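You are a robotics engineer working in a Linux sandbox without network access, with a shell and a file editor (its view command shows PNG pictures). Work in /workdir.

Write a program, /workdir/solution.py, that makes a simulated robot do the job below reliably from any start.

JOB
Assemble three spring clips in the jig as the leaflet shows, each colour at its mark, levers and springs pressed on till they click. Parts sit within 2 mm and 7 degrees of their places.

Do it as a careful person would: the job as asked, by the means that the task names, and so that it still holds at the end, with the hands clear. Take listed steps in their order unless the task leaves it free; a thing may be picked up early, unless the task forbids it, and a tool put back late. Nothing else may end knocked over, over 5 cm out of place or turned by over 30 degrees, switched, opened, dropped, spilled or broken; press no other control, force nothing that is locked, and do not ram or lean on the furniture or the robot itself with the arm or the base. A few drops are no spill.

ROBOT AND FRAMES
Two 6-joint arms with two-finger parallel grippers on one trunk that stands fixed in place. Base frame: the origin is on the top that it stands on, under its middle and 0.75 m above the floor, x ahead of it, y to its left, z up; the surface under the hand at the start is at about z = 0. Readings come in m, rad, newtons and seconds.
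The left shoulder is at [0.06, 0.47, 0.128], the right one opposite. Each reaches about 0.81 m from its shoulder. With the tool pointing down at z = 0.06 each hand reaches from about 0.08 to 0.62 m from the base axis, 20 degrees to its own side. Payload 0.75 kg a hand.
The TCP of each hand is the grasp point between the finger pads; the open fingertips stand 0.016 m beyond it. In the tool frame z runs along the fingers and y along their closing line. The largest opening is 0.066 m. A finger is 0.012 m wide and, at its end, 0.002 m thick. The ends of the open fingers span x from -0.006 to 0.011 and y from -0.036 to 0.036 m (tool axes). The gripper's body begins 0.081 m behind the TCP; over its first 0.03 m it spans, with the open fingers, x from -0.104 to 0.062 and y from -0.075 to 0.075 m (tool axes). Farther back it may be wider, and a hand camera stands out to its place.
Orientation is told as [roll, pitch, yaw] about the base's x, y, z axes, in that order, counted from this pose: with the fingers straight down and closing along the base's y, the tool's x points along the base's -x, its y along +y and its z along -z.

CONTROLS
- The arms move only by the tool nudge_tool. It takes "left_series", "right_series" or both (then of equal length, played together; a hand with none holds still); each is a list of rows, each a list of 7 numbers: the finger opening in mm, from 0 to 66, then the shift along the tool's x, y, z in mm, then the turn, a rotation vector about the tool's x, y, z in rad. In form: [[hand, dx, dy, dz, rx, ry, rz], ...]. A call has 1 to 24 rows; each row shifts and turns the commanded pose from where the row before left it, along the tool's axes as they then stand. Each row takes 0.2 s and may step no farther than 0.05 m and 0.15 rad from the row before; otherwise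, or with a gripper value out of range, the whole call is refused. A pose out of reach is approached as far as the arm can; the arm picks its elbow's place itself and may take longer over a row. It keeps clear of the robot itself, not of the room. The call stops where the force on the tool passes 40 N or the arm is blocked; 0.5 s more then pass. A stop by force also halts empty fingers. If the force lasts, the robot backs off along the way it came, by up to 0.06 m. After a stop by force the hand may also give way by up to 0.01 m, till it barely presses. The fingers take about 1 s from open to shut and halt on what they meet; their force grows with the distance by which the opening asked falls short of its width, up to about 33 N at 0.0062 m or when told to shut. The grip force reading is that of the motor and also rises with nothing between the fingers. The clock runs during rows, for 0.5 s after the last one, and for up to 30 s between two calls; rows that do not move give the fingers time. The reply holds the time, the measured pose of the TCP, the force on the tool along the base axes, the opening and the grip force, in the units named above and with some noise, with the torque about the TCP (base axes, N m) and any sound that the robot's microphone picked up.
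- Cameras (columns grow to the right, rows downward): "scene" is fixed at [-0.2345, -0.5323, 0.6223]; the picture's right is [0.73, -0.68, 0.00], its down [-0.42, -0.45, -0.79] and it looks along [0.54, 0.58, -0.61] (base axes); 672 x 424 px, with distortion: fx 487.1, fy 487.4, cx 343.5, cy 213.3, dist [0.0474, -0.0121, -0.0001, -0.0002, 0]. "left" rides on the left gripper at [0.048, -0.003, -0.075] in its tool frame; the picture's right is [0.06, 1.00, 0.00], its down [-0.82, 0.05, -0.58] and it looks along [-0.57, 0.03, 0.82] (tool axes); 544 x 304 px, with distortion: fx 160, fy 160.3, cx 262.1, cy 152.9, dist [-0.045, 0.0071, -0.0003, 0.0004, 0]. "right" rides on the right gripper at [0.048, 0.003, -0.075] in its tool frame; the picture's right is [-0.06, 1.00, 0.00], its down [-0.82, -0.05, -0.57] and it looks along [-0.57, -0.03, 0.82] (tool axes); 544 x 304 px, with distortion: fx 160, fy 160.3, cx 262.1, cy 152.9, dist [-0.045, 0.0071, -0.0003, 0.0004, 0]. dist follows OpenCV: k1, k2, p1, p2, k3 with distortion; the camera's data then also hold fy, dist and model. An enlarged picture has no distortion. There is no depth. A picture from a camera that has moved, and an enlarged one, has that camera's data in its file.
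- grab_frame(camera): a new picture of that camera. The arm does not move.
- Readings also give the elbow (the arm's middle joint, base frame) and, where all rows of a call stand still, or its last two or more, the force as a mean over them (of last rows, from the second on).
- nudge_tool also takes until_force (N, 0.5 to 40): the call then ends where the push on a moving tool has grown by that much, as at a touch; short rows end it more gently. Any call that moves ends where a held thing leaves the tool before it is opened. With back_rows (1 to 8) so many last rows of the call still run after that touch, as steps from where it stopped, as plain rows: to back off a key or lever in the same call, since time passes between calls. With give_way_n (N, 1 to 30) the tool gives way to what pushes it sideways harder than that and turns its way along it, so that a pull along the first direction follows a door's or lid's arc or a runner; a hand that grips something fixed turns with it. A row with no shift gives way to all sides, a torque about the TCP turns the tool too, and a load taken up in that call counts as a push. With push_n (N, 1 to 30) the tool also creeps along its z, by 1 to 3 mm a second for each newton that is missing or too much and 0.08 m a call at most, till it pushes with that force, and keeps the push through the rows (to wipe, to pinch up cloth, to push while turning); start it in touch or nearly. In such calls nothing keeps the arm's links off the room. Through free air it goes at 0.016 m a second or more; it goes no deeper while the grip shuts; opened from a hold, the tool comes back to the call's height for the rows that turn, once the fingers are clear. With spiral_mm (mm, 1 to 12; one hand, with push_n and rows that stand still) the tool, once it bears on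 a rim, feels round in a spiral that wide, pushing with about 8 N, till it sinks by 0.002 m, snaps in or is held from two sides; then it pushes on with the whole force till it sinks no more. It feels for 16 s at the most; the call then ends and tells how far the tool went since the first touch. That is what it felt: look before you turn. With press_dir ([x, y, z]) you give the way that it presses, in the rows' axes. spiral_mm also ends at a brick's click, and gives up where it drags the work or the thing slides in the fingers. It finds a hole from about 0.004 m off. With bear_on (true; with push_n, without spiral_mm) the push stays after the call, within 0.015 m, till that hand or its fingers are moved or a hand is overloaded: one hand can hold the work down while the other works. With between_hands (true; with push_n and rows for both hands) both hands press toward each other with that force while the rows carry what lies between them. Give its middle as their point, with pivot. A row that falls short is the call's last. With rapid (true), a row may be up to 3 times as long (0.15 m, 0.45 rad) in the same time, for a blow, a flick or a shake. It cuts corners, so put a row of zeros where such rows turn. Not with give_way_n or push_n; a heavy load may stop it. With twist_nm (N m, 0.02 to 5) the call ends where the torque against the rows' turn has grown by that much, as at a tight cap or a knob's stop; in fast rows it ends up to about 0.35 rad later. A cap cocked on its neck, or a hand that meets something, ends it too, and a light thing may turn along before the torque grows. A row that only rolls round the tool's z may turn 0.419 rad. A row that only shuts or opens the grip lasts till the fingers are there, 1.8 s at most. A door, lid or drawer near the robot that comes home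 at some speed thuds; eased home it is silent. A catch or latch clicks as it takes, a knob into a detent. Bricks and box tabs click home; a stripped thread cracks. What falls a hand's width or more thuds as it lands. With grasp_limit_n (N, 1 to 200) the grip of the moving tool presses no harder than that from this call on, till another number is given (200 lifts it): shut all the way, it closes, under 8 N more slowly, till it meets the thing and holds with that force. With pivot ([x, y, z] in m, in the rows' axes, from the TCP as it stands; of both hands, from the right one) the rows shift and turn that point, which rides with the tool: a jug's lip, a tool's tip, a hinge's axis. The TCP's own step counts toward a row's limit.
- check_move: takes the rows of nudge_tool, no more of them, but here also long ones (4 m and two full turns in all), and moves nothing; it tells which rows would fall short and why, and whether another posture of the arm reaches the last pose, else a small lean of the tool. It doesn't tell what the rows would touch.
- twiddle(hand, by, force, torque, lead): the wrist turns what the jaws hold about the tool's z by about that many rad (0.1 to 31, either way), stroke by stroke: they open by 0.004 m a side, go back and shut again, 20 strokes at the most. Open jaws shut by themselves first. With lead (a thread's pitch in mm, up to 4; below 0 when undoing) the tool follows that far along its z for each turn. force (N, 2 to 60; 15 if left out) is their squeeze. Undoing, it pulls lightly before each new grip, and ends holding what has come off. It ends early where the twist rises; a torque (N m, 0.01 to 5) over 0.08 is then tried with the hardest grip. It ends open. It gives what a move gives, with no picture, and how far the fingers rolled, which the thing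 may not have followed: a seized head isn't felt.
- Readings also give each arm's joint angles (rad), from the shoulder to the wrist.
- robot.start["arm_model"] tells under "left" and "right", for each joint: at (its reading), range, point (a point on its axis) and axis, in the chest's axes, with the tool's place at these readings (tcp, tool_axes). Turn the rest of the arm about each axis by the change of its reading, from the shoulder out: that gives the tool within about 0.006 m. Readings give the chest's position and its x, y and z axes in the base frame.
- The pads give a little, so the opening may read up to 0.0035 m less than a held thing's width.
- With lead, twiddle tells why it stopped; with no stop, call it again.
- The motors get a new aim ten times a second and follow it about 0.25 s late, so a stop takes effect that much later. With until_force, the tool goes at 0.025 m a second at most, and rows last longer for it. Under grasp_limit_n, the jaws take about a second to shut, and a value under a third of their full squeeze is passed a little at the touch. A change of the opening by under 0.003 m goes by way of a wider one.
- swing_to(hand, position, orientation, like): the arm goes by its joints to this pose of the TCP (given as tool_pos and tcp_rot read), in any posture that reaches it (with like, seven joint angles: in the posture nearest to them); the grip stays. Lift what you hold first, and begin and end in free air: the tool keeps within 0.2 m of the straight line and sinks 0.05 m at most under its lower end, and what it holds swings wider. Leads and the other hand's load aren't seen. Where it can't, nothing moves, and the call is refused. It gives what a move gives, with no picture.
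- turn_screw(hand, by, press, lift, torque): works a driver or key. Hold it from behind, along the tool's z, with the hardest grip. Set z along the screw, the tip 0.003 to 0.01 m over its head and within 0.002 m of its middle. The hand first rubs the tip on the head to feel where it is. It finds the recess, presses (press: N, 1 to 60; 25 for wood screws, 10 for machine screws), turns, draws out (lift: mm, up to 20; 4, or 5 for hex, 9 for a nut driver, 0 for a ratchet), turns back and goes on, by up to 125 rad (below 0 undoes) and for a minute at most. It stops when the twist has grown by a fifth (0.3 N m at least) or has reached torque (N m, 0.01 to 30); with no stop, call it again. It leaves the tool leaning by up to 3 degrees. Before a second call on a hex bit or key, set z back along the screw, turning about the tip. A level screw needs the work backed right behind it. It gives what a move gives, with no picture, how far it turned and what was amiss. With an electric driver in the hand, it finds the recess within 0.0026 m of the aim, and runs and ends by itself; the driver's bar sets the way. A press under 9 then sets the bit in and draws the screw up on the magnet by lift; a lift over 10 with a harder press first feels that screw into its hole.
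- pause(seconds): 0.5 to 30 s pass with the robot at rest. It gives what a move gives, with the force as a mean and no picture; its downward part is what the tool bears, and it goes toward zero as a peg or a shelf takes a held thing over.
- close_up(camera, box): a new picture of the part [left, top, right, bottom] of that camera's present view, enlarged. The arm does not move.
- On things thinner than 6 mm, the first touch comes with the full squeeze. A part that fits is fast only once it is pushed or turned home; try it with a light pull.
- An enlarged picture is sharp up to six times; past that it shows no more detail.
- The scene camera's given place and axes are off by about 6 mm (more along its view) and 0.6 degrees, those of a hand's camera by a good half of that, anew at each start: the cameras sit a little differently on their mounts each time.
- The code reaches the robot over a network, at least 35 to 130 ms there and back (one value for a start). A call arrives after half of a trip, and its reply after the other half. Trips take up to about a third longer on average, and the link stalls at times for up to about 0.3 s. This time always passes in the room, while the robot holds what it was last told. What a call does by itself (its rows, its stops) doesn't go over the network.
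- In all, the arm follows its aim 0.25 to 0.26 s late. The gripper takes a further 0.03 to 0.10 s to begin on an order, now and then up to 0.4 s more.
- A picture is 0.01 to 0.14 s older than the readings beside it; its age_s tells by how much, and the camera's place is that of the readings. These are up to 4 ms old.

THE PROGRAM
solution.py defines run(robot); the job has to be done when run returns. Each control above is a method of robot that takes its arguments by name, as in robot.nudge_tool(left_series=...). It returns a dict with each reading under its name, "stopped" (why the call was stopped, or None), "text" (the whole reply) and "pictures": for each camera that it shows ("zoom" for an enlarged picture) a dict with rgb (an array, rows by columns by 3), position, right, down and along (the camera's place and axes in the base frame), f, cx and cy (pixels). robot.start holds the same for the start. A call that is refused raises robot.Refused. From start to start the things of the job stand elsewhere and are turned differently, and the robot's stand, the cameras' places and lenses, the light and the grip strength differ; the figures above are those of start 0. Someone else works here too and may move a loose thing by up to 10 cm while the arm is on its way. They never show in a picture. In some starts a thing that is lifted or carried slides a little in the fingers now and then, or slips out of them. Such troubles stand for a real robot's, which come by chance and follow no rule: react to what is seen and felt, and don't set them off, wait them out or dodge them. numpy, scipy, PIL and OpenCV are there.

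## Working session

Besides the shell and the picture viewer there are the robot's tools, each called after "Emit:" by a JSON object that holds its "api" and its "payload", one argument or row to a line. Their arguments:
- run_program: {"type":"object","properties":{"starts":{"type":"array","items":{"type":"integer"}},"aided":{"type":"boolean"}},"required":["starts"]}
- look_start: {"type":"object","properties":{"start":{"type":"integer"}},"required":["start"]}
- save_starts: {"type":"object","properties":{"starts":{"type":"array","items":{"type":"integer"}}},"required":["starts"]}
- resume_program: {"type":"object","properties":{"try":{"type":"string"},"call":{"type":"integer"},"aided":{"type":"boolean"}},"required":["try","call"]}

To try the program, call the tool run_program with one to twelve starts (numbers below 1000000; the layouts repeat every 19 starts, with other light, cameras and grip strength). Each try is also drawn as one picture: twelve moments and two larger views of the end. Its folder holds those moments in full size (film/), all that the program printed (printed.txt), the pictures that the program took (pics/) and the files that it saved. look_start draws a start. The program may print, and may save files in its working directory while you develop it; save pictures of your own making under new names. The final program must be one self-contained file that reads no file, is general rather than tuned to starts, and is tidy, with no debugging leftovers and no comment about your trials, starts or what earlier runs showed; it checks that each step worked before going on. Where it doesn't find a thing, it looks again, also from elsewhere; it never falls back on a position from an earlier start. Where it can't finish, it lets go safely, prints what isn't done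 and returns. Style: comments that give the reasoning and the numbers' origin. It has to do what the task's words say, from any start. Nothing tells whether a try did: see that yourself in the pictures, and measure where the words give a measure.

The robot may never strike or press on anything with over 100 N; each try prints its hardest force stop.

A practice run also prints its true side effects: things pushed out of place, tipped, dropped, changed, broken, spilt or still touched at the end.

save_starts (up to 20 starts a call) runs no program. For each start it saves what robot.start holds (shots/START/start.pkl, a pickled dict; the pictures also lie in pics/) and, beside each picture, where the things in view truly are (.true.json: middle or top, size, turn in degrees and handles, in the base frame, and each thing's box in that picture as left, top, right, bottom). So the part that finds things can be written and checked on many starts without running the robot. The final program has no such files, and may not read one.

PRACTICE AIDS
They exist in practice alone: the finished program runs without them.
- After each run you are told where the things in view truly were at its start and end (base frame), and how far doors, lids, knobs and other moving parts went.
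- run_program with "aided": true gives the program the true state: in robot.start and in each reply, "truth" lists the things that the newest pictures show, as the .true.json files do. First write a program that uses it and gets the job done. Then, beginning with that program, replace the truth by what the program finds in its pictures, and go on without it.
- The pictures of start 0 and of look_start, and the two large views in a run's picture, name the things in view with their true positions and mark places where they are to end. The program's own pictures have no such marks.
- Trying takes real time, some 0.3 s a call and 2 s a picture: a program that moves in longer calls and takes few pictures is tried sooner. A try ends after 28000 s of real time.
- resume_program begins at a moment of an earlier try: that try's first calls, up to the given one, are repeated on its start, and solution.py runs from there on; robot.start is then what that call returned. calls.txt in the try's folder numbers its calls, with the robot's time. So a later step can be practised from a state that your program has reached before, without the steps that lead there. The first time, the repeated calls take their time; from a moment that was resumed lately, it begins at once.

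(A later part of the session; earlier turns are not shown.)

```bash
cd /workdir && cat src/40_hand.py
```

```text
# ---------------------------------------------------------------------------------------- hands

# Friction, for each joint from shoulder to wrist, as measured with small steps. A joint slides
# when its aim leads it by enough, by LEAST_SLIDE or more, and stops its drag short of the aim. With
# a smaller lead it only creeps, by that lead in CREEP_TIME (s): slowly, but without jumps.
LEAST_SLIDE = np.array([1.8, 3.0, 3.5, 4.5, 4.5, 5.0]) * 1e-3
CREEP_TIME = np.array([18.0, 70.0, 12.0, 16.0, 16.0, 16.0])
SHOULDER = np.eye(6)[1]
STIFFNESS = 2.0   # N for each mm that the aim lies below what the hand presses on, as measured
JOINTS = [0, 1, 3, 4, 5, 6]   # of the seven joint readings the third is a blank
REACH = 594.0   # the arm's two links add up to 606 mm; nearly straight it steers badly
TWIST_LIMIT = np.radians(172)   # the last joint's range is 175 degrees either way


class Trouble(Exception):
    """A step did not work; it may be tried again."""


def camera_pose(picture):
    axes = np.c_[picture['right'], picture['down'], picture['along']]
    return frame(turn(turn_vector(axes)), 1000 * np.array(picture['position']))


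class Hand:
    """One arm with its gripper and camera."""

    def __init__(self, robot, side):
        self.robot, self.side = robot, side
        model = robot.start['arm_model'][side]
        chest = 1000 * np.array(robot.start['chest position'])
        self.rest = np.array(model['at'])[JOINTS]
        self.pivots = 1000 * np.array(model['point'])[JOINTS] + chest
        self.axes = np.array(model['axis'])[JOINTS]
        self.home = frame(turn(turn_vector(np.transpose(model['tool_axes']))),
                          1000 * np.array(robot.start[side + '_tool_pos'])) @ TOOL_TO_HAND
        self.take(robot.start)
        self.aim = self.read
        self.stated_mount = inv(self.home) @ camera_pose(robot.start['pictures'][side])
        self.mount = self.stated_mount
        self.opening = 66.0
        self.clicked = False
        self.held = None   # the pose of what it holds, in the hand frame
        self.jig = None    # where the jig is by this arm's readings; those of the other err otherwise
        self.seen_from = None
        self.grey = None   # the table as this camera shows it
        self.habit = np.zeros(6)   # how far this arm's sag differs from the usual one
        self.slack = np.zeros(6)   # each joint's true angle less its reading
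        self.slack_doubt = np.eye(6) * np.radians(2.5) ** 2

    def take(self, reply):
        """Take over the readings of a reply."""
        def reading(name):
            return np.array(reply[f'{self.side}_{name}'])

        self.gap = 1000 * float(reading('finger_gap'))
        self.force = reading('wrist_force')
        # Angles come in steps of 0.1 degree, which is coarse beside the joints' friction, but the
        # position is good to 0.1 mm. Least squares over all of them halves the angles' error.
        step = np.radians(0.1)
        joints = np.round(reading('joint angles')[JOINTS] / step) * step
        pose, self.jacobian = self.forward(joints)
        position = 1000 * reading('tool_pos')
        rotation = Rotation.from_euler('xyz', reading('tcp_rot')).as_matrix()
        doubt = np.array([0.12, 0.12, 0.12, 6e-4, 6e-4, 6e-4])
        effect = self.jacobian / doubt[:, None]
        miss = difference(frame(rotation, position - 16 * pose[:3, 2]), pose) / doubt
        self.joints = joints + np.linalg.solve(effect.T @ effect + np.eye(6) / 5e-4 ** 2, effect.T @ miss)
        self.read = frame(self.forward(self.joints)[0][:3, :3], position) @ flat(z=-16)

    def forward(self, joints):
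        """The hand's pose at these angles, and its shift and turn for a turn of each joint."""
        link, axes, pivots = np.eye(4), [], []
        for axis, pivot, angle in zip(self.axes, self.pivots, joints - self.rest):
            axes.append(link[:3, :3] @ axis)
            pivots.append(put(link, pivot))
            link = link @ frame(turn(axis * angle), pivot - turn(axis * angle) @ pivot)
        pose = link @ self.home
        return pose, np.c_[np.cross(axes, pose[:3, 3] - pivots), axes].T

    def swing(self, pose):
        """Go by the joints to a pose as read. After it the robot's aim is known exactly."""
        tool = pose @ flat(z=16)
        self.take(self.robot.swing_to(hand=self.side, position=(tool[:3, 3] / 1000).tolist(),
                                      orientation=Rotation.from_matrix(tool[:3, :3]).as_euler('xyz').tolist()))
        self.aim = pose

    @property
    def lean(self):
        """The turn from the hand's orientation as read to its true one."""
        return self.jacobian[3:] @ self.slack

    @property
    def pose(self):
        return displaced(self.read, np.r_[0, 0, 0, self.lean])

    def as_read(self, pose):
        return displaced(pose, np.r_[0, 0, 0, -self.lean])

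    def learn_slack(self, effect, error, doubt):
        """One step of a Kalman filter: the slack's effect on the lean was found wrong by error."""
        self.slack_doubt += np.eye(6) * np.radians(0.3) ** 2   # it changes with the posture
        gain = self.slack_doubt @ effect.T @ inv(effect @ self.slack_doubt @ effect.T
                                                 + np.eye(len(error)) * doubt ** 2)
        self.slack = self.slack + gain @ error
        self.slack_doubt -= gain @ effect @ self.slack_doubt

    def learn_tilt(self, level_thing):
        """Learn from a thing in view that is known to lie level."""
        up = (self.pose @ level_thing)[:3, 2]
        self.learn_slack(self.jacobian[3:5], np.cross(up, [0, 0, 1])[:2], np.radians(0.4))

    def learn_jig(self, jig):
        """Renew the jig's pose. As it is fixed, a seeming shift of it across the way that the
        hand has come shows that the hand's heading is wrong."""
        self.learn_tilt(jig)
        if self.seen_from is not None:
            way = self.read[:3, 3] - self.seen_from
            length = norm(way[:2])
            if length > 40:
                error = np.cross(way, (self.pose @ jig - self.jig)[:3, 3])[2] / length ** 2
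                # Positions are good to about 1 mm, and to 2 % of the way and of the height.
                doubt = (1 + 0.02 * (norm(way) + abs(way[2]) + abs(jig[2, 3]))) / length
                self.learn_slack(self.jacobian[5:], np.array([error]), doubt)
        self.jig, self.seen_from = self.pose @ jig, self.read[:3, 3]

    def send(self, aims):
        """Play rows that lead the aim through these poses (as read)."""
        rows, aim = [], self.aim @ inv(TOOL_TO_HAND)
        for goal in aims:
            goal = goal @ inv(TOOL_TO_HAND)
            way = difference(goal, aim)
            for left in range(int(max(norm(way[:3]) / 45, norm(way[3:]) / 0.14)) + 1, 0, -1):
                step = difference(inv(aim) @ goal, np.eye(4)) / left
                # Rounded as the robot rounds them, so that its aim and this one stay the same.
                shift, swivel = step[:3].round(1), step[3:].round(4)
                rows.append([float(self.opening), *shift.tolist(), *swivel.tolist()])
                aim = aim @ frame(turn(swivel), shift)
        for first in range(0, len(rows), 24):
            reply = self.robot.nudge_tool(**{self.side + '_series': rows[first:first + 24]})
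            self.take(reply)
            self.clicked |= 'snap' in reply.get('heard', '') or 'click' in reply.get('heard', '')
            if reply['stopped']:
                self.aim = self.read   # a stop drops the aim where the hand is
                raise Trouble(reply['stopped'])
        self.aim = aim @ TOOL_TO_HAND

    def sag(self, jacobian):
        """The lead that just bears the arm's weight; it grows with the lever, as measured."""
        return self.habit + jacobian[2] * [0, 5e-5, 1.7e-5, 0, 0, 0]

    @staticmethod
    def drag(jacobian):
        """The lag that friction adds, as measured; the shoulder's grows with its load."""
        return np.array([1.5, 4.5 + 0.035 * abs(jacobian[2, 1]), 5.5, 2.0, 2.0, 2.5]) * 1e-3

    def led(self, lead):
        """The aim that leads the joints by so much."""
        return displaced(self.read, self.jacobian @ (lead + self.sag(self.jacobian)))

    def learn_sag(self, direction):
        """After a move through free air: a joint that slid lags its aim by its sag and its drag."""
        lag = np.linalg.solve(self.jacobian, difference(self.aim, self.read))
        surprise = lag - direction * self.drag(self.jacobian) - self.sag(self.jacobian)
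        self.habit += abs(direction) * [0, 0.3, 0.15, 0, 0, 0] * np.clip(surprise, -0.006, 0.006)

    def bearing(self, point):
        return np.arctan2(*(point - self.pivots[0])[1::-1])

    def stretch(self, pose):
        """From the shoulder to the wrist, which is 216 mm behind the fingertips."""
        return norm(put(pose, (0, 0, 216)) - self.pivots[1])

    def leaning(self, pose):
        """The pose, leant towards the shoulder about the fingertips as far as the reach asks."""
        axis = turn([0, 0, self.bearing(pose[:3, 3])]) @ [0, -0.02, 0]
        for _ in range(45):
            if self.stretch(self.as_read(pose)) > REACH:
                pose = displaced(pose, np.r_[0, 0, 0, axis])
        return pose

    def twist(self, pose):
        """The last joint's angle, but for its sign, with the fingers down at this pose."""
        return wrap(yaw_of(pose) - self.bearing(pose[:3, 3]))

    def feasible(self, pose):
        """The nearest pose that the arm's reach and the last joint's range allow."""
        twist = self.twist(self.as_read(pose))
        return self.leaning(pose @ flat(yaw=np.clip(twist, -TWIST_LIMIT, TWIST_LIMIT) - twist))

    def line(self, start, goal):
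        """Poses along a straight line, with the wrist turning the way that its range allows."""
        twists = [self.twist(start), self.twist(goal)]
        leans = [turn_vector(pose[:3, :3] @ levelled(pose)[:3, :3].T) for pose in (start, goal)]
        count = int(max(norm(goal[:3, 3] - start[:3, 3]) / 25, abs(twists[1] - twists[0]) / 0.1,
                        norm(leans[1] - leans[0]) / 0.05)) + 1
        poses = []
        for share in np.linspace(0, 1, count + 1)[1:]:
            mix = np.array([1 - share, share])
            point = mix @ [start[:3, 3], goal[:3, 3]]
            poses.append(displaced(flat(*point, self.bearing(point) + mix @ twists),
                                   np.r_[0, 0, 0, mix @ leans]))
        return poses

    def move(self, *goals):
        """Go through free air by way of these poses, with each joint led by its sag and drag."""
        path = [self.pose]
        for goal in goals:
            path += self.line(path[-1], goal)
        joints, aims = self.joints, []
        for pose in path[1:]:
            before = joints
            for _ in range(3):   # Newton's method, from the angles of the row before
                at, jacobian = self.forward(joints)
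                aim = displaced(pose, np.r_[0, 0, 0, -jacobian[3:] @ self.slack])
                joints = joints + np.clip(np.linalg.solve(jacobian, difference(aim, at)), -0.2, 0.2)
            direction = np.clip((joints - before) / LEAST_SLIDE, -1, 1)
            aims.append(displaced(aim, jacobian @ (self.sag(jacobian) + direction * self.drag(jacobian))))
        self.send(aims + aims[-1:])
        self.learn_sag(np.trunc(direction))

    def settle(self, pose, limits):
        """Bring the fingertips to a nearby pose, within these limits along its x, y and z.

        Each new aim reaches the joints with a fresh error of about 1 mm, so this tries till the
        readings say that it is there, and returns whether it got there.
        """
        goal = self.as_read(pose)
        limits = np.r_[limits, [0.012 + min(limits) / 100] * 3]
        scale = np.kron(np.eye(2), pose[:3, :3].T) / limits[:, None]
        for _ in range(25):
            miss, before, drag = difference(goal, self.read), self.read, self.drag(self.jacobian)
            if abs(scale @ miss).max() < 1:
                return True
            need = np.linalg.solve(self.jacobian, miss)
            # How many calls of creeping (2.3 s each) would each joint need? The small penalty
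            # shares the work out among them. Where four calls will not do, the joints must slide.
            effect = scale @ self.jacobian * drag * 2.3 / CREEP_TIME
            calls = lsq_linear(np.r_[effect, 0.02 * np.eye(6)], np.r_[scale @ miss, np.zeros(6)],
                               bounds=(-4, 4)).x
            if abs(scale @ miss - effect @ calls).max() < 0.6 or (abs(need) < LEAST_SLIDE).all():
                lead, rows = 0.9 * drag * np.clip(calls / max(abs(calls).max() / 2, 1), -1, 1), 9
            else:
                lead, rows = np.where(abs(need) > LEAST_SLIDE, need + np.sign(need) * drag, 0), 2
            self.send([self.led(lead)] * rows)
            moved = np.linalg.solve(self.jacobian, difference(self.read, before))
            self.learn_sag(np.sign(moved) * (abs(moved) > 1.2 * LEAST_SLIDE))
        return False

    def arc(self):
        """The way that the fingertips go for each mm down when the shoulder alone turns."""
        return self.jacobian[:3, 1] / -self.jacobian[2, 1]

    def sinking(self, depth):
        """The aim that lowers by the shoulder alone: the other joints stay stuck."""
        return self.led(SHOULDER * (self.drag(self.jacobian) + depth / abs(self.jacobian[2, 1])))

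    def sink(self, depth):
        self.send([self.sinking(depth)] * 2)

    def press(self, depth, force):
        """Go straight down by depth, and push harder step by step, till a click or this force."""
        start = self.sinking(0)
        for extra in np.arange(0, force / STIFFNESS + 1, 2):
            if not self.clicked:
                self.send([raised(start, -depth - extra)] * 2)

    def grip(self, opening):
        rows = 2 + int(abs(opening - self.gap) / 13)   # the fingers make 13 mm in a row's time
        self.opening = opening
        self.send([self.led(0)] * rows)

    def look(self, point, zoom):
        """An enlarged picture round a point of the hand frame. It renews the reading of the pose."""
        ray = put(inv(self.mount), point)
        size = np.array([544, 304])   # the hand cameras' format and lens, as stated
        middle = np.clip(160 * ray[:2] / ray[2] + [262, 153], size / zoom / 2, size - size / zoom / 2)
        corners = np.round(np.r_[middle - size / zoom / 2, middle + size / zoom / 2])
        reply = self.robot.close_up(camera=self.side, box=corners.astype(int).tolist())
        picture = reply['pictures']['zoom']
        self.read = camera_pose(picture) @ inv(self.stated_mount)
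        return View(picture, self.mount)

    def fingers(self):
        """The fingers as they hide things in a picture."""
        return finger_shape(self.gap, 0.4).solid()

    def calibrate(self):
        """Find where the camera truly sits, by looking at the fingers. Returns how well they fit."""
        self.grip(40)
        view, shape = self.look((0, 0, 8), 4), finger_shape(self.gap)
        guesses = view.hunt(shape, [flat(z=z) for z in (0, -3, 3, -6, 6, -9, 9, -12, 12)], 16)
        pose, quality = max((view.fit(shape, guess, (4, 4, 4, 0.005, 0.005, 0.005), radii=(8, 6, 4, 3, 2, 2))
                             for guess in guesses[:3]), key=lambda result: result[1])
        self.mount = inv(pose) @ self.mount
        return quality
```

```bash
cd /workdir && cat src/50_survey.py; cat dev.py; cat exp.py
```

```text
# --------------------------------------------------------------------------------------- survey

HUES = {'red': 0, 'yellow': 48, 'blue': 218}   # degrees


def colour_masks(image, grey):
    """Where each lever colour shows, once the camera's cast is taken out by the table's grey."""
    hue, strength, value = cv2.split(cv2.cvtColor(np.float32(image * grey.mean() / grey),
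                                                  cv2.COLOR_RGB2HSV))
    vivid = (strength > 0.4) & (value > 0.55 * grey.mean())
    return {name: vivid & (abs((hue - at + 180) % 360 - 180) < 22) for name, at in HUES.items()}


def disc(width):
    return cv2.getStructuringElement(cv2.MORPH_ELLIPSE, (width, width))


def blobs(mask):
    """Outline, middle, width and length of each patch of a mask."""
    outlines, _ = cv2.findContours(np.uint8(mask), cv2.RETR_EXTERNAL, cv2.CHAIN_APPROX_NONE)
    for outline in outlines:
        middle, sides, _ = cv2.minAreaRect(outline)
        yield outline, np.array(middle), min(sides) + 1, max(sides) + 1


def sightings(view, hand):
    """What may be a mark or a part in a picture from high up, as (kind, x, y). Sizes tell them
    apart, with a wide margin; a close look has to confirm each."""
    reach = 330
    centre = put(hand.pose, (40, 0, 0))[:2]
    plane = inv(hand.pose) @ flat(*centre, 10)
    image, seen = view.plan(plane, reach, 1.0)
    grid = np.mgrid[-reach:reach + 1:4, -reach:reach + 1:4].T
    behind = finger_shape(hand.gap, 1.5).hides(put(plane, lifted(grid.reshape(-1, 2), 0)), view.eye)
    seen &= cv2.resize(np.uint8(behind.reshape(grid.shape[:2])), None, fx=4, fy=4)[:len(seen), :len(seen)] == 0
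    if hand.grey is None:
        hand.grey = np.median(image[seen], axis=0)
    light = image.mean(axis=2)

    # Whatever is pale and larger than a part is the leaflet, whose drawings must not count.
    pale = cv2.morphologyEx(np.uint8(seen & (light > 1.5 * hand.grey.mean())), cv2.MORPH_CLOSE, disc(5))
    paper = np.zeros_like(pale)
    for outline, _, width, length in blobs(pale):
        if length > 90:
            cv2.fillConvexPoly(paper, cv2.convexHull(outline), 1)
    found = []

    def note(kind, middle):
        found.append((kind, *(centre + middle - reach)))

    def in_open(middle):
        return not paper[int(middle[1]), int(middle[0])]

    for colour, mask in colour_masks(image, hand.grey).items():
        for _, middle, width, length in blobs(mask & seen):
            if 8 < width < 17 and 20 < length < 33:
                note(colour + ' mark', middle)
            elif width >= 17 and 28 < length < 52 and in_open(middle):
                note(colour + ' lever', middle)
    white = (image / hand.grey).min(axis=2)
    ground = cv2.morphologyEx(white, cv2.MORPH_OPEN, disc(35))
    for _, middle, width, length in blobs(seen & (white > ground + 0.4) & (white > 1.15)):
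        if 16 < width < 38 and 38 < length < 66 and in_open(middle):
            note('base', middle)
    # A spring may shine or look dark: it is a small spot with plain ground all round it.
    odd = abs(light - cv2.medianBlur(np.uint8(light), 31)) > 0.17 * hand.grey.mean()
    for _, middle, width, length in blobs(cv2.morphologyEx(np.uint8(odd & seen), cv2.MORPH_CLOSE, disc(5))):
        if 5 < width < 22 and 8 < length < 28 and in_open(middle):
            around = np.arange(36) * np.pi / 18
            u, v = np.clip(middle + (length / 2 + 5) * np.c_[np.cos(around), np.sin(around)],
                           0, 2 * reach).astype(int).T
            plain = seen[v, u] & ~odd[v, u] & (abs(light[v, u] / np.median(light[v, u]) - 1) < 0.2)
            if plain.mean() > 0.75:
                note('spring', middle)
    return found


def jig_in(view, hand, seen):
    """The jig's pose in the hand frame and its marks' colours, if their row is among the sightings."""
    marks = [(kind.split()[0], np.array(place)) for kind, *place in seen if kind.endswith('mark')]
    best, found = 0.55, None
    for row in itertools.permutations(marks, 3):
        colours, (left, middle, right) = zip(*row)
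        if (len(set(colours)) == 3 and abs(norm(left - right) / (2 * NEST_PITCH) - 1) < 0.12
                and norm(left + right - 2 * middle) < 12):
            yaw = np.arctan2(*(left - right)[::-1]) - np.pi / 2
            guess = inv(hand.pose) @ flat(*middle, 10, yaw) @ flat(-MARK_X, 0, NEST_HEIGHT)
            pose, quality = view.fit(JIG, guess, (20, 20, 20, 0.05, 0.05, 0.1), hand.fingers(),
                                     radii=(9, 7, 5, 4, 3, 2, 2, 2))
            if quality > best:
                best, found = quality, (pose, colours)
    return found



# ------------------------------------------------------------------ development hooks only
import pickle, os, sys
np.set_printoptions(precision=3, suppress=True, linewidth=170)
DEV = dict(n=0, log=[], out='.', t=0, draw=True)
def desc(T):
    r = np.degrees(Rotation.from_matrix(T[:3, :3]).as_euler('xyz'))
    return '(%.2f %.2f %.2f | %.1f %.1f %.1f)' % (*T[:3, 3], *r)
def overlay(view, shape, pose, cover=Shape(), sc=2, im=None, col=(0, 255, 0)):
    if im is None: im = cv2.resize(view.rgb[:, :, ::-1].astype('u1'), None, fx=sc, fy=sc, interpolation=cv2.INTER_CUBIC)
    p, _ = view.edge_points(shape, pose, cover, 3.0)
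    for u in view.project(put(pose, p)):
        cv2.circle(im, tuple(int(x) for x in np.round(((u + .5) * sc - .5) * 16)), 12, col, -1, cv2.LINE_AA, 4)
    return im
class Recorder:
    def __init__(s, robot):
        if not isinstance(robot, Replay): DEV['file'] = open('say.txt', 'w')
        s.robot = robot; s.start = robot.start; s.Refused = robot.Refused
        DEV['log'].append(('start', {}, robot.start))
    def __getattr__(s, name):
        f = getattr(s.robot, name)
        def call(**kw):
            r = f(**kw); DEV['log'].append((name, kw, r)); DEV['n'] += 1; DEV['t'] = r.get('t', DEV['t'])
            if r.get('stopped'): say('STOPPED', r['stopped'])
            extra = [l for l in r.get('text', '').split('\n') if l and not l.startswith(('t:', 'left', 'right', 'chest', 'zoom'))]
            if extra and name != 'close_up': say('TEXT', extra)
            return r
        return call
def say(*a):
    print('[%d %.0fs]' % (DEV['n'], DEV['t']), *[desc(x) if isinstance(x, np.ndarray) and x.shape == (4, 4) else '%.2f' % x if isinstance(x, float) else x for x in a], file=DEV.get('file'), flush=True)
def dump():
    pickle.dump(DEV['log'], open('log.pkl', 'wb'))
def hook():
    fit0, see0, settle0 = View.fit, View.find, Hand.settle
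    state = dict(quiet=0)
    def show(view, shape, pose, q, cover):
        name = {id(BASE): 'base', id(LEVER): 'lever', id(SPRING): 'spring'}.get(id(shape), 'jig' if len(shape.edges) > 100 else 'other')
        say('  fit', name, float(q), pose)
        if DEV['draw']:
            view.dbg = overlay(view, shape, pose, cover, im=getattr(view, 'dbg', None), col=(0, 255, 0) if name == 'jig' else (255, 0, 255))
            cv2.imwrite('%s/o%03d.jpg' % (DEV['out'], DEV['n']), view.dbg)
    def fit(self, shape, guess, spread, cover=Shape(), **k):
        r = fit0(self, shape, guess, spread, cover, **k)
        if not state['quiet'] and len(shape.edges) < 150: show(self, shape, *r, cover)
        return r
    def see(view, shape, guesses, reach, spread, cover):
        state['quiet'] = 1; r = see0(view, shape, guesses, reach, spread, cover); state['quiet'] = 0
        show(view, shape, *r, cover); return r
    def settle(self, pose, lim):
        n, t = DEV['n'], DEV['t']; d0 = difference(pose, self.pose); r = settle0(self, pose, lim)
        say('  settle', r, DEV['n'] - n, 'calls %.0fs' % (DEV['t'] - t), d0[:3].round(1), '->', (difference(pose, self.pose) * [1, 1, 1, 1e3, 1e3, 1e3]).round(2), 'habit', (self.habit[1:3] * 1e3).round(0))
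        return r
    sj0 = Job.see_jig
    def see_jig(self, hand, view, k, cover, reach):
        j = sj0(self, hand, view, k, cover, reach)
        if DEV['draw']:
            view.dbg = overlay(view, self.assembly(k), j, cover, im=getattr(view, 'dbg', None)); cv2.imwrite('%s/o%03d.jpg' % (DEV['out'], DEV['n']), view.dbg)
        return j
    View.fit, View.find, Hand.settle, Job.see_jig = fit, see, settle, see_jig
class Replay:
    def __init__(s, f): s.log = pickle.load(open(f, 'rb')); s.start = s.log[0][2]; s.i = 0; s.Refused = KeyError
    def __getattr__(s, n):
        def call(**k):
            s.i += 1; assert s.log[s.i][0] == n, (s.i, n); return s.log[s.i][2]
        return call
def checkpoint(J, **extra):
    for H in J.hands: H.send([H.aim]) if 0 else None
    st = dict(hands=[{k: v for k, v in H.__dict__.items() if k != 'robot'} for H in J.hands],
              rest={k: v for k, v in J.__dict__.items() if k not in ('hands', 'jig', 'fitted', 'working')}, working=J.working and J.hands.index(J.working),
              fitted=[[(p.name, T) for p, T in n] for n in J.fitted], extra=extra)
    pickle.dump(st, open('state%d.pkl' % DEV['n'], 'wb'))
def restore(robot, path):
    st = pickle.load(open(path, 'rb')); J = Job.__new__(Job); J.__dict__.update(st['rest']); J.hands = []
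    for d in st['hands']:
        H = Hand.__new__(Hand); H.__dict__.update(d); H.robot = robot; J.hands.append(H)
    P = {p.name: p for p in (BASE_PART, SPRING_PART, *LEVER_PARTS.values())}; J.working = None if st['working'] is None else J.hands[st['working']]
    J.fitted = [[(P[p], T) for p, T in n] for n in st['fitted']]
    DEV['n'] = int(path.split('state')[-1][:-4])
    return J, st['extra']
def run(robot):
    robot=Recorder(robot); hook()
    try:
        J=Job(robot); J.prepare(); say(J.colours,*[H.jig for H in J.hands]); checkpoint(J); J.work()
    except Exception as e:
        import traceback; traceback.print_exc(file=DEV['file']); say('FAILED',e); print('FAILED',e)
    finally: dump()
```

```bash
cd /workdir && cat src/60_job.py
```

```text
# ------------------------------------------------------------------------------------------ job

class Part:
    def __init__(self, name, shape, width, grasp, seat, entry, play, zoom, turns=(0,)):
        self.name, self.shape = name, shape
        self.width = width   # between the fingers
        self.grasp = grasp   # the hand's pose in the part's frame
        self.seat = seat     # the part's pose in the frame of what it is put on
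        self.entry = entry   # how far above its seat it first meets what guides it
        self.play = np.array(play)   # how far off along x and y it may be there
        self.zoom = zoom     # of close looks at it
        self.turns = turns   # turns about z that leave it looking the same


# The base is held at its posts, over the nest's waist; the lever at its notches, where it is
# pressed; the spring by its shoulders, and off its middle, so that the fingers miss the posts.
BASE_PART = Part('base', BASE, 22.4, flat(x=-5.5, z=0.6), flat(), 4.7, (2.0, 2.0), 3.5)
LEVER_PARTS = {colour: Part(colour + ' lever', LEVER, 27.8, flat(x=-2, z=0.4), flat(x=-4.35, z=5.4),
                            5.9, (1.1, 0.45), 4) for colour in HUES}
SPRING_PART = Part('spring', SPRING, 12.6, flat(x=-1.5, z=5), flat(x=-8.42, z=-4.9), 8.5, (0.8, 0.8), 5,
                   turns=(0, np.pi))
SPRING_HEIGHT = 11.1
NEST_FLOOR = 20.0   # above the table
TRAVEL = 58.0   # height of the fingertips on the way: the tallest thing on the table has 38 mm


class Job:
    def __init__(self, robot):
        self.hands = [Hand(robot, side) for side in ('left', 'right')]
        self.working = None   # the hand that is not parked
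        self.seen = []        # what may be loose parts, as (name, x, y)
        self.surveys = 0
        self.colours = None   # of the marks, nest by nest
        self.fitted = [[], [], []]   # for each nest its parts, with their poses in the jig's frame

    # Getting about

    def spot(self, hand, x, y, z, pitch=0.0):
        """A pose on the hand's own side."""
        return hand.leaning(frame(turn([0, -pitch, 0]), (x, np.sign(hand.pivots[0, 1]) * y, z)))

    def travel(self, hand, goal):
        """Up, over and down, with the other hand out of the way."""
        if self.working not in (None, hand):
            self.park(self.working)
        self.working = hand
        height = max(TRAVEL, min(hand.pose[2, 3], goal[2, 3]))
        hand.move(*[hand.leaning(raised(pose, height - pose[2, 3])) for pose in (hand.pose, goal)
                    if pose[2, 3] < height], goal)

    def park(self, hand):
        self.travel(hand, self.spot(hand, 220, 280, 225))
        self.working = None

    def serves(self, hand, k):
        """Whether the hand reaches nest k with its fingers straight down."""
        return hand.stretch(raised(hand.jig @ NESTS[k] @ flat(x=-8), 15)) < REACH - 5

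    def server(self, k):
        return min(self.hands, key=lambda hand: hand.stretch(hand.jig @ NESTS[k]))

    # Finding things

    def glance(self, hand, pose):
        """Note what shows in a wide picture from this pose high up."""
        hand.opening = 66
        self.travel(hand, pose)
        view = hand.look((-48, 0, -300), 2)
        seen = sightings(view, hand)
        found = jig_in(view, hand, seen)
        if found and not any(self.fitted):
            hand.learn_jig(found[0])
            self.colours = found[1]
        self.seen += seen

    def survey(self):
        """Look over the table with both hands, each time from other places."""
        self.seen = []
        dx, dy = [(0, 0), (-25, -50), (-10, 70)][self.surveys % 3]
        self.surveys += 1
        for hand in sorted(self.hands, key=lambda hand: hand is not self.working):
            for x, y, pitch in ((170, 120, 0), (290, 150, 0), (370, 170, 0.3)):
                self.glance(hand, self.spot(hand, x + dx, y + dy, 230, pitch))

    def candidates(self, part, k):
        """Where such a part may lie, the likeliest and the handiest for nest k first."""
        places = np.reshape([place for name, *place in self.seen if name == part.name], (-1, 2))
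        hand = self.server(k)
        ranked = []
        for place in places:
            near = places[norm(places - place, axis=1) < 18]
            if (abs(put(inv(hand.jig), (*place, 0))[:2] + (6, 0)) > (50, 112)).any():   # off the jig
                ranked.append((norm(place - hand.pivots[0, :2]) - 400 * min(len(near), 2), near.mean(axis=0)))
        return [place for _, place in sorted(ranked, key=lambda entry: entry[0])]

    def forget(self, place):
        self.seen = [entry for entry in self.seen if norm(entry[1:] - place) > 20]

    def locate(self, part, k):
        """A hand, and the pose at which it sees a loose part for nest k."""
        for fresh in (False, True, True):
            if fresh:
                self.survey()
            while self.candidates(part, k):
                place = self.candidates(part, k)[0]
                self.forget(place)
                # Leaning by 12 degrees adds 45 mm of reach. A hand that also serves the nest goes first.
                stretch = {hand: hand.stretch(flat(*place, 15)) for hand in self.hands}
                hands = [hand for hand in self.hands if stretch[hand] < REACH + 45]
                if hands:
                    hand = min(hands, key=lambda hand: max(stretch[hand] - REACH, 0) * 10
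                               + stretch[hand] / 10 - 100 * self.serves(hand, k))
                    pose = self.identify(hand, part, place)
                    if pose is not None:
                        return hand, pose
        raise Trouble(f'no {part.name} is to be seen')

    def identify(self, hand, part, place, heights=(2, 15)):
        """The pose of the part near this place, whichever way it is turned, or None."""
        hand.opening = 66
        # Far places are looked at from short of them, which keeps the hand off the leaflet.
        self.travel(hand, hand.leaning(flat(place[0] - np.clip(place[0] - 250, 0, 60), place[1], 95)))
        view = hand.look(put(inv(hand.pose), (*place, 10)), 3.5)
        guesses = [inv(hand.pose) @ flat(*place, z, yaw) for z in heights
                   for yaw in np.arange(0, 2 * np.pi / len(part.turns), np.radians(10))]
        pose, quality = view.find(part.shape, guesses, 28, (5, 5, 8, 0.03, 0.03, 0.2), hand.fingers())
        return levelled(hand.pose @ pose) if quality > 0.5 else None

    def refind(self, hand, part, pose, reach):
        """The pose of a part that lies near where it was seen before."""
        view = hand.look(put(inv(hand.pose), put(pose, (0, 0, 3))), part.zoom if reach < 8 else 3.5)
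        guesses = [inv(hand.pose) @ pose @ flat(z=z, yaw=yaw)
                   for z in (0, -reach / 2, reach / 2) for yaw in (0, -0.08, 0.08)]
        tilt = 0.005 if part is SPRING_PART else 0.03   # a spring is too small to show its tilt
        seen, quality = view.find(part.shape, guesses, reach, (3, 3, 4, tilt, tilt, 0.1), hand.fingers())
        if quality < 0.45:
            raise Trouble(f'the {part.name} is no longer where it was')
        if part is not SPRING_PART and pose[2, 3] < 20:   # above that it may rest askew on the jig
            hand.learn_tilt(seen)
        return levelled(hand.pose @ seen)

    # Handling

    def pick(self, hand, part, pose):
        # The gripper's motor stands out 104 mm along its x: turn it from the leaflet, if it may.
        pose = max((pose @ flat(yaw=yaw) for yaw in part.turns),
                   key=lambda pose: pose[0, 0] * (330 - pose[0, 3]))
        hand.opening = part.width + 12
        self.travel(hand, hand.feasible(raised(pose @ part.grasp, 30)))
        pose = self.refind(hand, part, pose, 14)
        hand.move(hand.feasible(raised(pose @ part.grasp, 8)))
        for reach in (5, 3, 3, 3):
            pose = self.refind(hand, part, pose, reach)
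            goal = hand.feasible(pose @ part.grasp)
            if (abs(put(inv(goal), hand.pose[:3, 3])) < (1.2, 1.5, 0.9)).all():
                break
            hand.settle(goal, (0.8, 1.0, 0.5))
        # The pads will centre it and turn it square.
        held = inv(hand.pose) @ pose
        hand.held = frame(turn(turn_vector(held[:3, :3]) * (0, 1, 0)), held[:3, 3] * (1, 0, 1))
        hand.grip(0)
        self.check_hold(hand, part)
        hand.move(hand.leaning(raised(hand.pose, 20)))
        self.check_hold(hand, part)

    def check_hold(self, hand, part):
        if abs(hand.gap - part.width + 1) > 3:   # the pads give by about 1 mm
            raise Trouble(f'the {part.name} is not between the fingers')

    def let_go(self, hand, part):
        hand.grip(part.width + 6)
        hand.held = None
        hand.move(hand.leaning(raised(hand.pose, 22)))

    def set_down(self, hand, part):
        """Put the held part on the table before the jig, where both hands reach it."""
        place = flat(hand.jig[0, 3] - 105, 0, hand.jig[2, 3] - NEST_FLOOR)
        self.travel(hand, raised(place @ inv(hand.held), 12))
        hand.settle(raised(place @ inv(hand.held), 5), (3, 3, 1.5))
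        self.check_hold(hand, part)
        hand.clicked = False
        hand.press(5, 6)
        self.let_go(hand, part)
        return place[:2, 3]

    # Joining

    def assembly(self, k, without=0):
        """The jig with what is in it, but for the last so many parts of nest k."""
        return sum((part.shape.at(pose) for n, nest in enumerate(self.fitted)
                    for part, pose in nest[:len(nest) - without * (n == k)]), JIG)

    def seat(self, part, k):
        """Where the next part of nest k belongs, in the jig's frame."""
        return (self.fitted[k][-1][1] if self.fitted[k] else NESTS[k]) @ part.seat

    def see_jig(self, hand, view, k, cover, reach):
        """Renew the jig's pose from a picture of nest k; returns it in the hand frame."""
        shape, spread = self.assembly(k), (4, 4, 4, 0.03, 0.03, 0.05)
        guess = inv(hand.pose) @ hand.jig
        jig, quality = view.fit(shape, guess, spread, cover)
        if reach > 8 or quality < 0.6:
            guesses = [guess @ NESTS[k] @ flat(z=z, yaw=yaw) @ inv(NESTS[k])
                       for z in (0, -5, 5) for yaw in (0, -0.04, 0.04)]
            fits = [view.fit(shape, start, spread, cover, radii=(9, 7, 5, 4, 3, 2, 2))
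                    for start in view.hunt(shape, guesses, reach, cover, grain=0.7)[:3]]
            jig, quality = view.fit(shape, max(fits + [(jig, quality)], key=lambda fit: fit[1])[0], spread, cover)
        say('  jig', quality, hand.pose @ jig)
        if quality < 0.45:
            raise Trouble('the nest does not show as it should')
        hand.learn_jig(jig)
        return jig

    def sight(self, hand, part, k, reach):
        """One picture of the held part and its seat; returns the seat's pose in the hand frame."""
        self.check_hold(hand, part)
        view = hand.look(put(hand.held, (-3, 0, -3)), part.zoom if reach < 8 else 2.6)
        # It may have slid or tipped between the pads, but not across them.
        guesses = [hand.held @ frame(turn([0, pitch, 0]), (0, 0, z))
                   for pitch in (0, -0.1, 0.1) for z in (0, -2, 2)]
        pitch = 0.02 if part is SPRING_PART else 0.1
        held, quality = view.find(part.shape, guesses, 6, (2, 1, 2, 0.02, pitch, 0.1), hand.fingers())
        if quality < 0.4:
            raise Trouble(f'the {part.name} does not show in the fingers as it should')
        hand.held = held
        cover = hand.fingers() + part.shape.at(held).solid()
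        jig = self.see_jig(hand, view, k, cover, reach)
        if self.fitted[k]:   # what it goes on has some play in the nest
            below, pose = self.fitted[k][-1]
            seen, quality = view.fit(below.shape, jig @ pose, (0.3, 0.3, 0.01, 1e-4, 1e-4, 0.01),
                                     cover + self.assembly(k, 1).at(jig).solid(), radii=(3, 3, 2, 2))
            if quality > 0.6:
                return seen @ part.seat
        return jig @ self.seat(part, k)

    def insert(self, hand, part, k):
        """Start the held part into what guides it; returns how far above its seat it then is.

        The last millimetres down go astray now and then, by more than the play. Then the part
        lands lightly on the rim, and is lifted for another go.
        """
        self.travel(hand, hand.leaning(raised(hand.jig @ self.seat(part, k) @ inv(hand.held), part.entry + 18)))
        reach = 20
        for _ in range(30):
            seat = self.sight(hand, part, k, reach)
            reach = 6
            place = inv(seat) @ hand.held
            say('part in seat', place)
            off, clearance = abs(place[:2, 3]), place[2, 3] - part.entry
            hover = flat(*-1.5 * hand.arc()) @ raised(hand.pose @ seat @ inv(hand.held), part.entry)
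            if clearance < -1.5 and (off < part.play + 0.8).all() and tilt_of(place) < 0.12:
                return place[2, 3]
            if clearance < 0.7:
                hand.move(raised(hand.pose, 3 - clearance))
            elif clearance > 7 or off.max() > 3:
                hand.settle(raised(hover, 2), (1.2, 1.2, 1.5))
            elif hand.settle(hover, (*part.play / 2, 0.6)):
                hand.sink(4.5)
        raise Trouble(f'the {part.name} does not go in')

    def inspect(self, hand, part, k):
        """The pose, from its seat, of the part that has just been put into nest k."""
        hand.grip(50)
        seat = self.seat(part, k)
        view = hand.look(put(inv(hand.pose) @ hand.jig @ seat, (0, 0, 3)), min(part.zoom, 4))
        jig = inv(hand.pose) @ hand.jig
        jig = self.see_jig(hand, view, k, hand.fingers() + part.shape.at(jig @ seat).solid(), 6)
        guesses = [jig @ seat @ flat(z=z) for z in np.arange(0, part.entry + 1, 1.5)]
        pose, quality = view.find(part.shape, guesses, 3, (1, 1, 3, 0.1, 0.1, 0.05),
                                  hand.fingers() + self.assembly(k).at(jig).solid())
        say(part.name, 'in seat', inv(jig @ seat) @ pose, 'in nest', inv(jig @ NESTS[k]) @ pose)
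        if quality < 0.4:
            raise Trouble(f'the {part.name} does not show in its nest')
        return inv(jig @ seat) @ pose

    def push_home(self, hand, part, k, place):
        """Press on the part with the shut fingertips till it clicks."""
        top = (hand.jig @ self.seat(part, k) @ levelled(place)
               @ (flat(z=SPRING_HEIGHT) if part is SPRING_PART else flat(x=-2, z=3.6)))
        hand.grip(1)
        hand.move(raised(top, 6))
        hand.settle(raised(top, 2.5), (1.0, 0.7, 1.0))
        hand.press(2.5 + place[2, 3], 26)
        hand.move(hand.leaning(raised(hand.pose, 20)))

    def join(self, hand, part, k):
        """Put the held part in and press it home; returns its pose from its seat."""
        hand.clicked = False
        height = self.insert(hand, part, k)
        # A spring cannot go all the way in the fingers, which would meet the lever.
        if part is not SPRING_PART:
            hand.press(height, 4 if part is BASE_PART else 20)
        self.let_go(hand, part)
        place = self.inspect(hand, part, k)
        for _ in range(3):
            if part is not BASE_PART and not hand.clicked:
                self.push_home(hand, part, k, place)
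                place = self.inspect(hand, part, k)
        return place

    def attempt(self, part, k):
        hand, pose = self.locate(part, k)
        say('located', part.name, hand.side, pose)
        self.pick(hand, part, pose)
        say('held', hand.held, hand.gap)
        if not self.serves(hand, k):
            self.seen += [(part.name, *self.set_down(hand, part))] * 2
            hand, pose = self.locate(part, k)
            self.pick(hand, part, pose)
        place = self.join(hand, part, k)
        say('RESULT', part.name, k, hand.clicked, place)
        self.fitted[k].append((part, self.seat(part, k) @ flat(*place[:2, 3], 0, yaw_of(place))))

    def recover(self, part):
        """Free the working hand after a trouble, and look round where it was."""
        hand = self.working
        place = hand.pose[:2, 3]
        hand.move(hand.leaning(raised(hand.pose, 15)))
        if hand.held is not None and hand.gap > 5:
            self.seen += [(part.name, *self.set_down(hand, part))] * 2
        else:
            hand.held = None
            self.seen = [entry for entry in self.seen if norm(entry[1:] - place) > 120]
            for side in (-30, 30):
                self.glance(hand, hand.leaning(flat(min(place[0] + 40, 390), place[1] + side, 210)))

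    def fit(self, part, k):
        for _ in range(6):
            try:
                return self.attempt(part, k)
            except Trouble as trouble:
                say('TROUBLE', trouble)
                checkpoint(self)
                self.recover(part)
        raise Trouble('gave up')

    def prepare(self):
        for hand in self.hands:
            hand.swing(raised(hand.read, 5))
        for hand in self.hands:
            self.park(hand)
            say('cal', hand.calibrate())
        self.survey()
        for hand, other in (self.hands, self.hands[::-1]):
            if hand.jig is None:
                hand.jig = other.jig

    def work(self):
        for stage in range(3):
            for k in (0, 2, 1):
                if len(self.fitted[k]) == stage:
                    self.fit([BASE_PART, LEVER_PARTS[self.colours[k]], SPRING_PART][stage], k)
                    checkpoint(self)
        self.park(self.working)
```

```bash
cd /workdir && ls runs | tail -20; grep -n -E "TROUBLE|RESULT|held|FAILED|located" runs/023_start0/say.txt | head -60; echo; grep -n -E "TROUBLE|RESULT|held|FAILED|located" runs/023_start4/say.txt | head -60; cat gaps.py mont.py
```

```text
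017_start5
018_start5
019_start18
019_start5
020_start18
020_start5
021_start18
021_start5
022_start1
022_start13
022_start18
022_start5
023_start0
023_start1
023_start13
023_start18
023_start2
023_start3
023_start4
023_start6
11:[24 30s] located base left (215.32 195.95 14.89 | 0.0 0.0 -36.4)
16:[32 38s] held (5.81 -0.00 -0.07 | 0.0 0.1 0.0) 21.60
31:[46 54s] RESULT base 0 False (-0.08 0.18 -0.61 | -0.5 -0.3 -0.0)
34:[52 67s] located base left (235.28 240.90 15.35 | 0.0 0.0 143.0)
44:[78 108s] held (6.23 0.00 -0.82 | 0.0 -0.0 0.0) 21.60
59:[99 142s] RESULT base 2 False (0.10 -0.06 -1.20 | -0.3 -0.6 0.3)
61:[101 147s] located base left (260.16 282.06 16.01 | 0.0 0.0 -30.1)
66:[111 159s] held (5.71 -0.00 -0.57 | 0.0 -0.3 0.0) 21.60
81:[128 183s] RESULT base 1 False (-0.08 0.19 -0.65 | -0.6 -0.1 -0.1)
83:[131 189s] located red lever right (161.11 -250.78 15.39 | 0.0 0.0 -10.5)
88:[142 203s] held (1.38 -0.00 -0.17 | 0.0 0.0 0.0) 27.00
104:[166 252s] TROUBLE the red lever is not between the fingers
144:[169 256s] FAILED the red lever is not between the fingers

11:[24 30s] located base left (236.78 215.44 15.05 | 0.0 0.0 -31.5)
18:[38 50s] held (5.63 -0.00 -0.42 | -0.0 0.1 0.0) 21.70
33:[51 63s] RESULT base 0 False (-0.11 -0.43 -0.64 | -0.5 -0.2 0.1)
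35:[53 66s] located base left (209.20 176.28 15.79 | 0.0 0.0 143.5)
45:[68 86s] held (4.82 -0.00 -0.46 | 0.0 0.1 0.0) 21.70
80:[117 159s] RESULT base 2 False (0.39 0.46 -0.22 | -0.3 -1.1 0.1)
83:[122 169s] located base left (186.54 133.53 15.48 | 0.0 0.0 -35.6)
88:[134 187s] held (6.45 -0.00 -0.66 | 0.0 0.2 0.0) 21.70
103:[149 206s] RESULT base 1 False (-0.20 -0.16 -0.16 | -0.3 -0.1 -0.1)
105:[152 213s] located red lever right (293.83 -311.18 15.76 | 0.0 0.0 -9.0)
110:[162 224s] held (1.13 0.00 -0.76 | 0.0 -0.0 0.0) 27.30
129:[181 250s] RESULT red lever 0 True (0.20 0.11 -0.66 | -0.1 -1.1 -0.1)
131:[183 255s] located blue lever right (289.75 -262.02 15.31 | 0.0 0.0 175.5)
136:[194 273s] held (1.46 -0.00 -0.81 | 0.0 -0.1 0.0) 27.30
155:[223 325s] RESULT blue lever 2 True (0.28 0.01 -0.54 | -0.0 -0.4 -0.1)
157:[225 329s] located yellow lever right (275.12 -357.90 15.78 | 0.0 0.0 -3.5)
162:[236 344s] held (1.92 -0.00 -0.83 | 0.0 -0.2 0.0) 23.90
182:[259 388s] TROUBLE the yellow lever is not between the fingers
222:[262 393s] FAILED the yellow lever is not between the fingers
import pickle,sys,numpy as np
run,a,b=sys.argv[1],int(sys.argv[2]),int(sys.argv[3])
log=[e for e in pickle.load(open(f'runs/{run}/log.pkl','rb')) if e[0]!='note']
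for i in range(a,min(b+1,len(log))):
    n,kw,r=log[i]
    if n!='nudge_tool': print(i,n); continue
    s=[k for k in kw if 'series' in k][0][:-7]
    print(i,s[0],len(kw[s+'_series']),'open',kw[s+'_series'][-1][0],'pos',np.round(np.array(r[s+'_tool_pos'])*1e3-[0,0,16],1),'gap %.1f'%(r[s+'_finger_gap']*1e3),'F',r[s+'_finger_force'],r[s+'_wrist_force'],r.get('heard',''),r['stopped'] or '')
import sys,cv2,numpy as np
def mont(ims,cols,out,scale=1.0):
    ims=[cv2.imread(i) if isinstance(i,str) else i for i in ims]
    ims=[cv2.resize(i,None,fx=scale,fy=scale,interpolation=cv2.INTER_CUBIC if scale>1 else cv2.INTER_AREA) for i in ims]
    h=max(i.shape[0] for i in ims); w=max(i.shape[1] for i in ims)
    rows=(len(ims)+cols-1)//cols
    M=np.zeros((rows*h,cols*w,3),np.uint8)
    for k,i in enumerate(ims):
        if i.ndim==2: i=cv2.cvtColor(i,cv2.COLOR_GRAY2BGR)
        M[k//cols*h:k//cols*h+i.shape[0],k%cols*w:k%cols*w+i.shape[1]]=i
    cv2.imwrite(out,M)
if __name__=='__main__':
    mont(sys.argv[4:],int(sys.argv[1]),sys.argv[3],float(sys.argv[2]))
```

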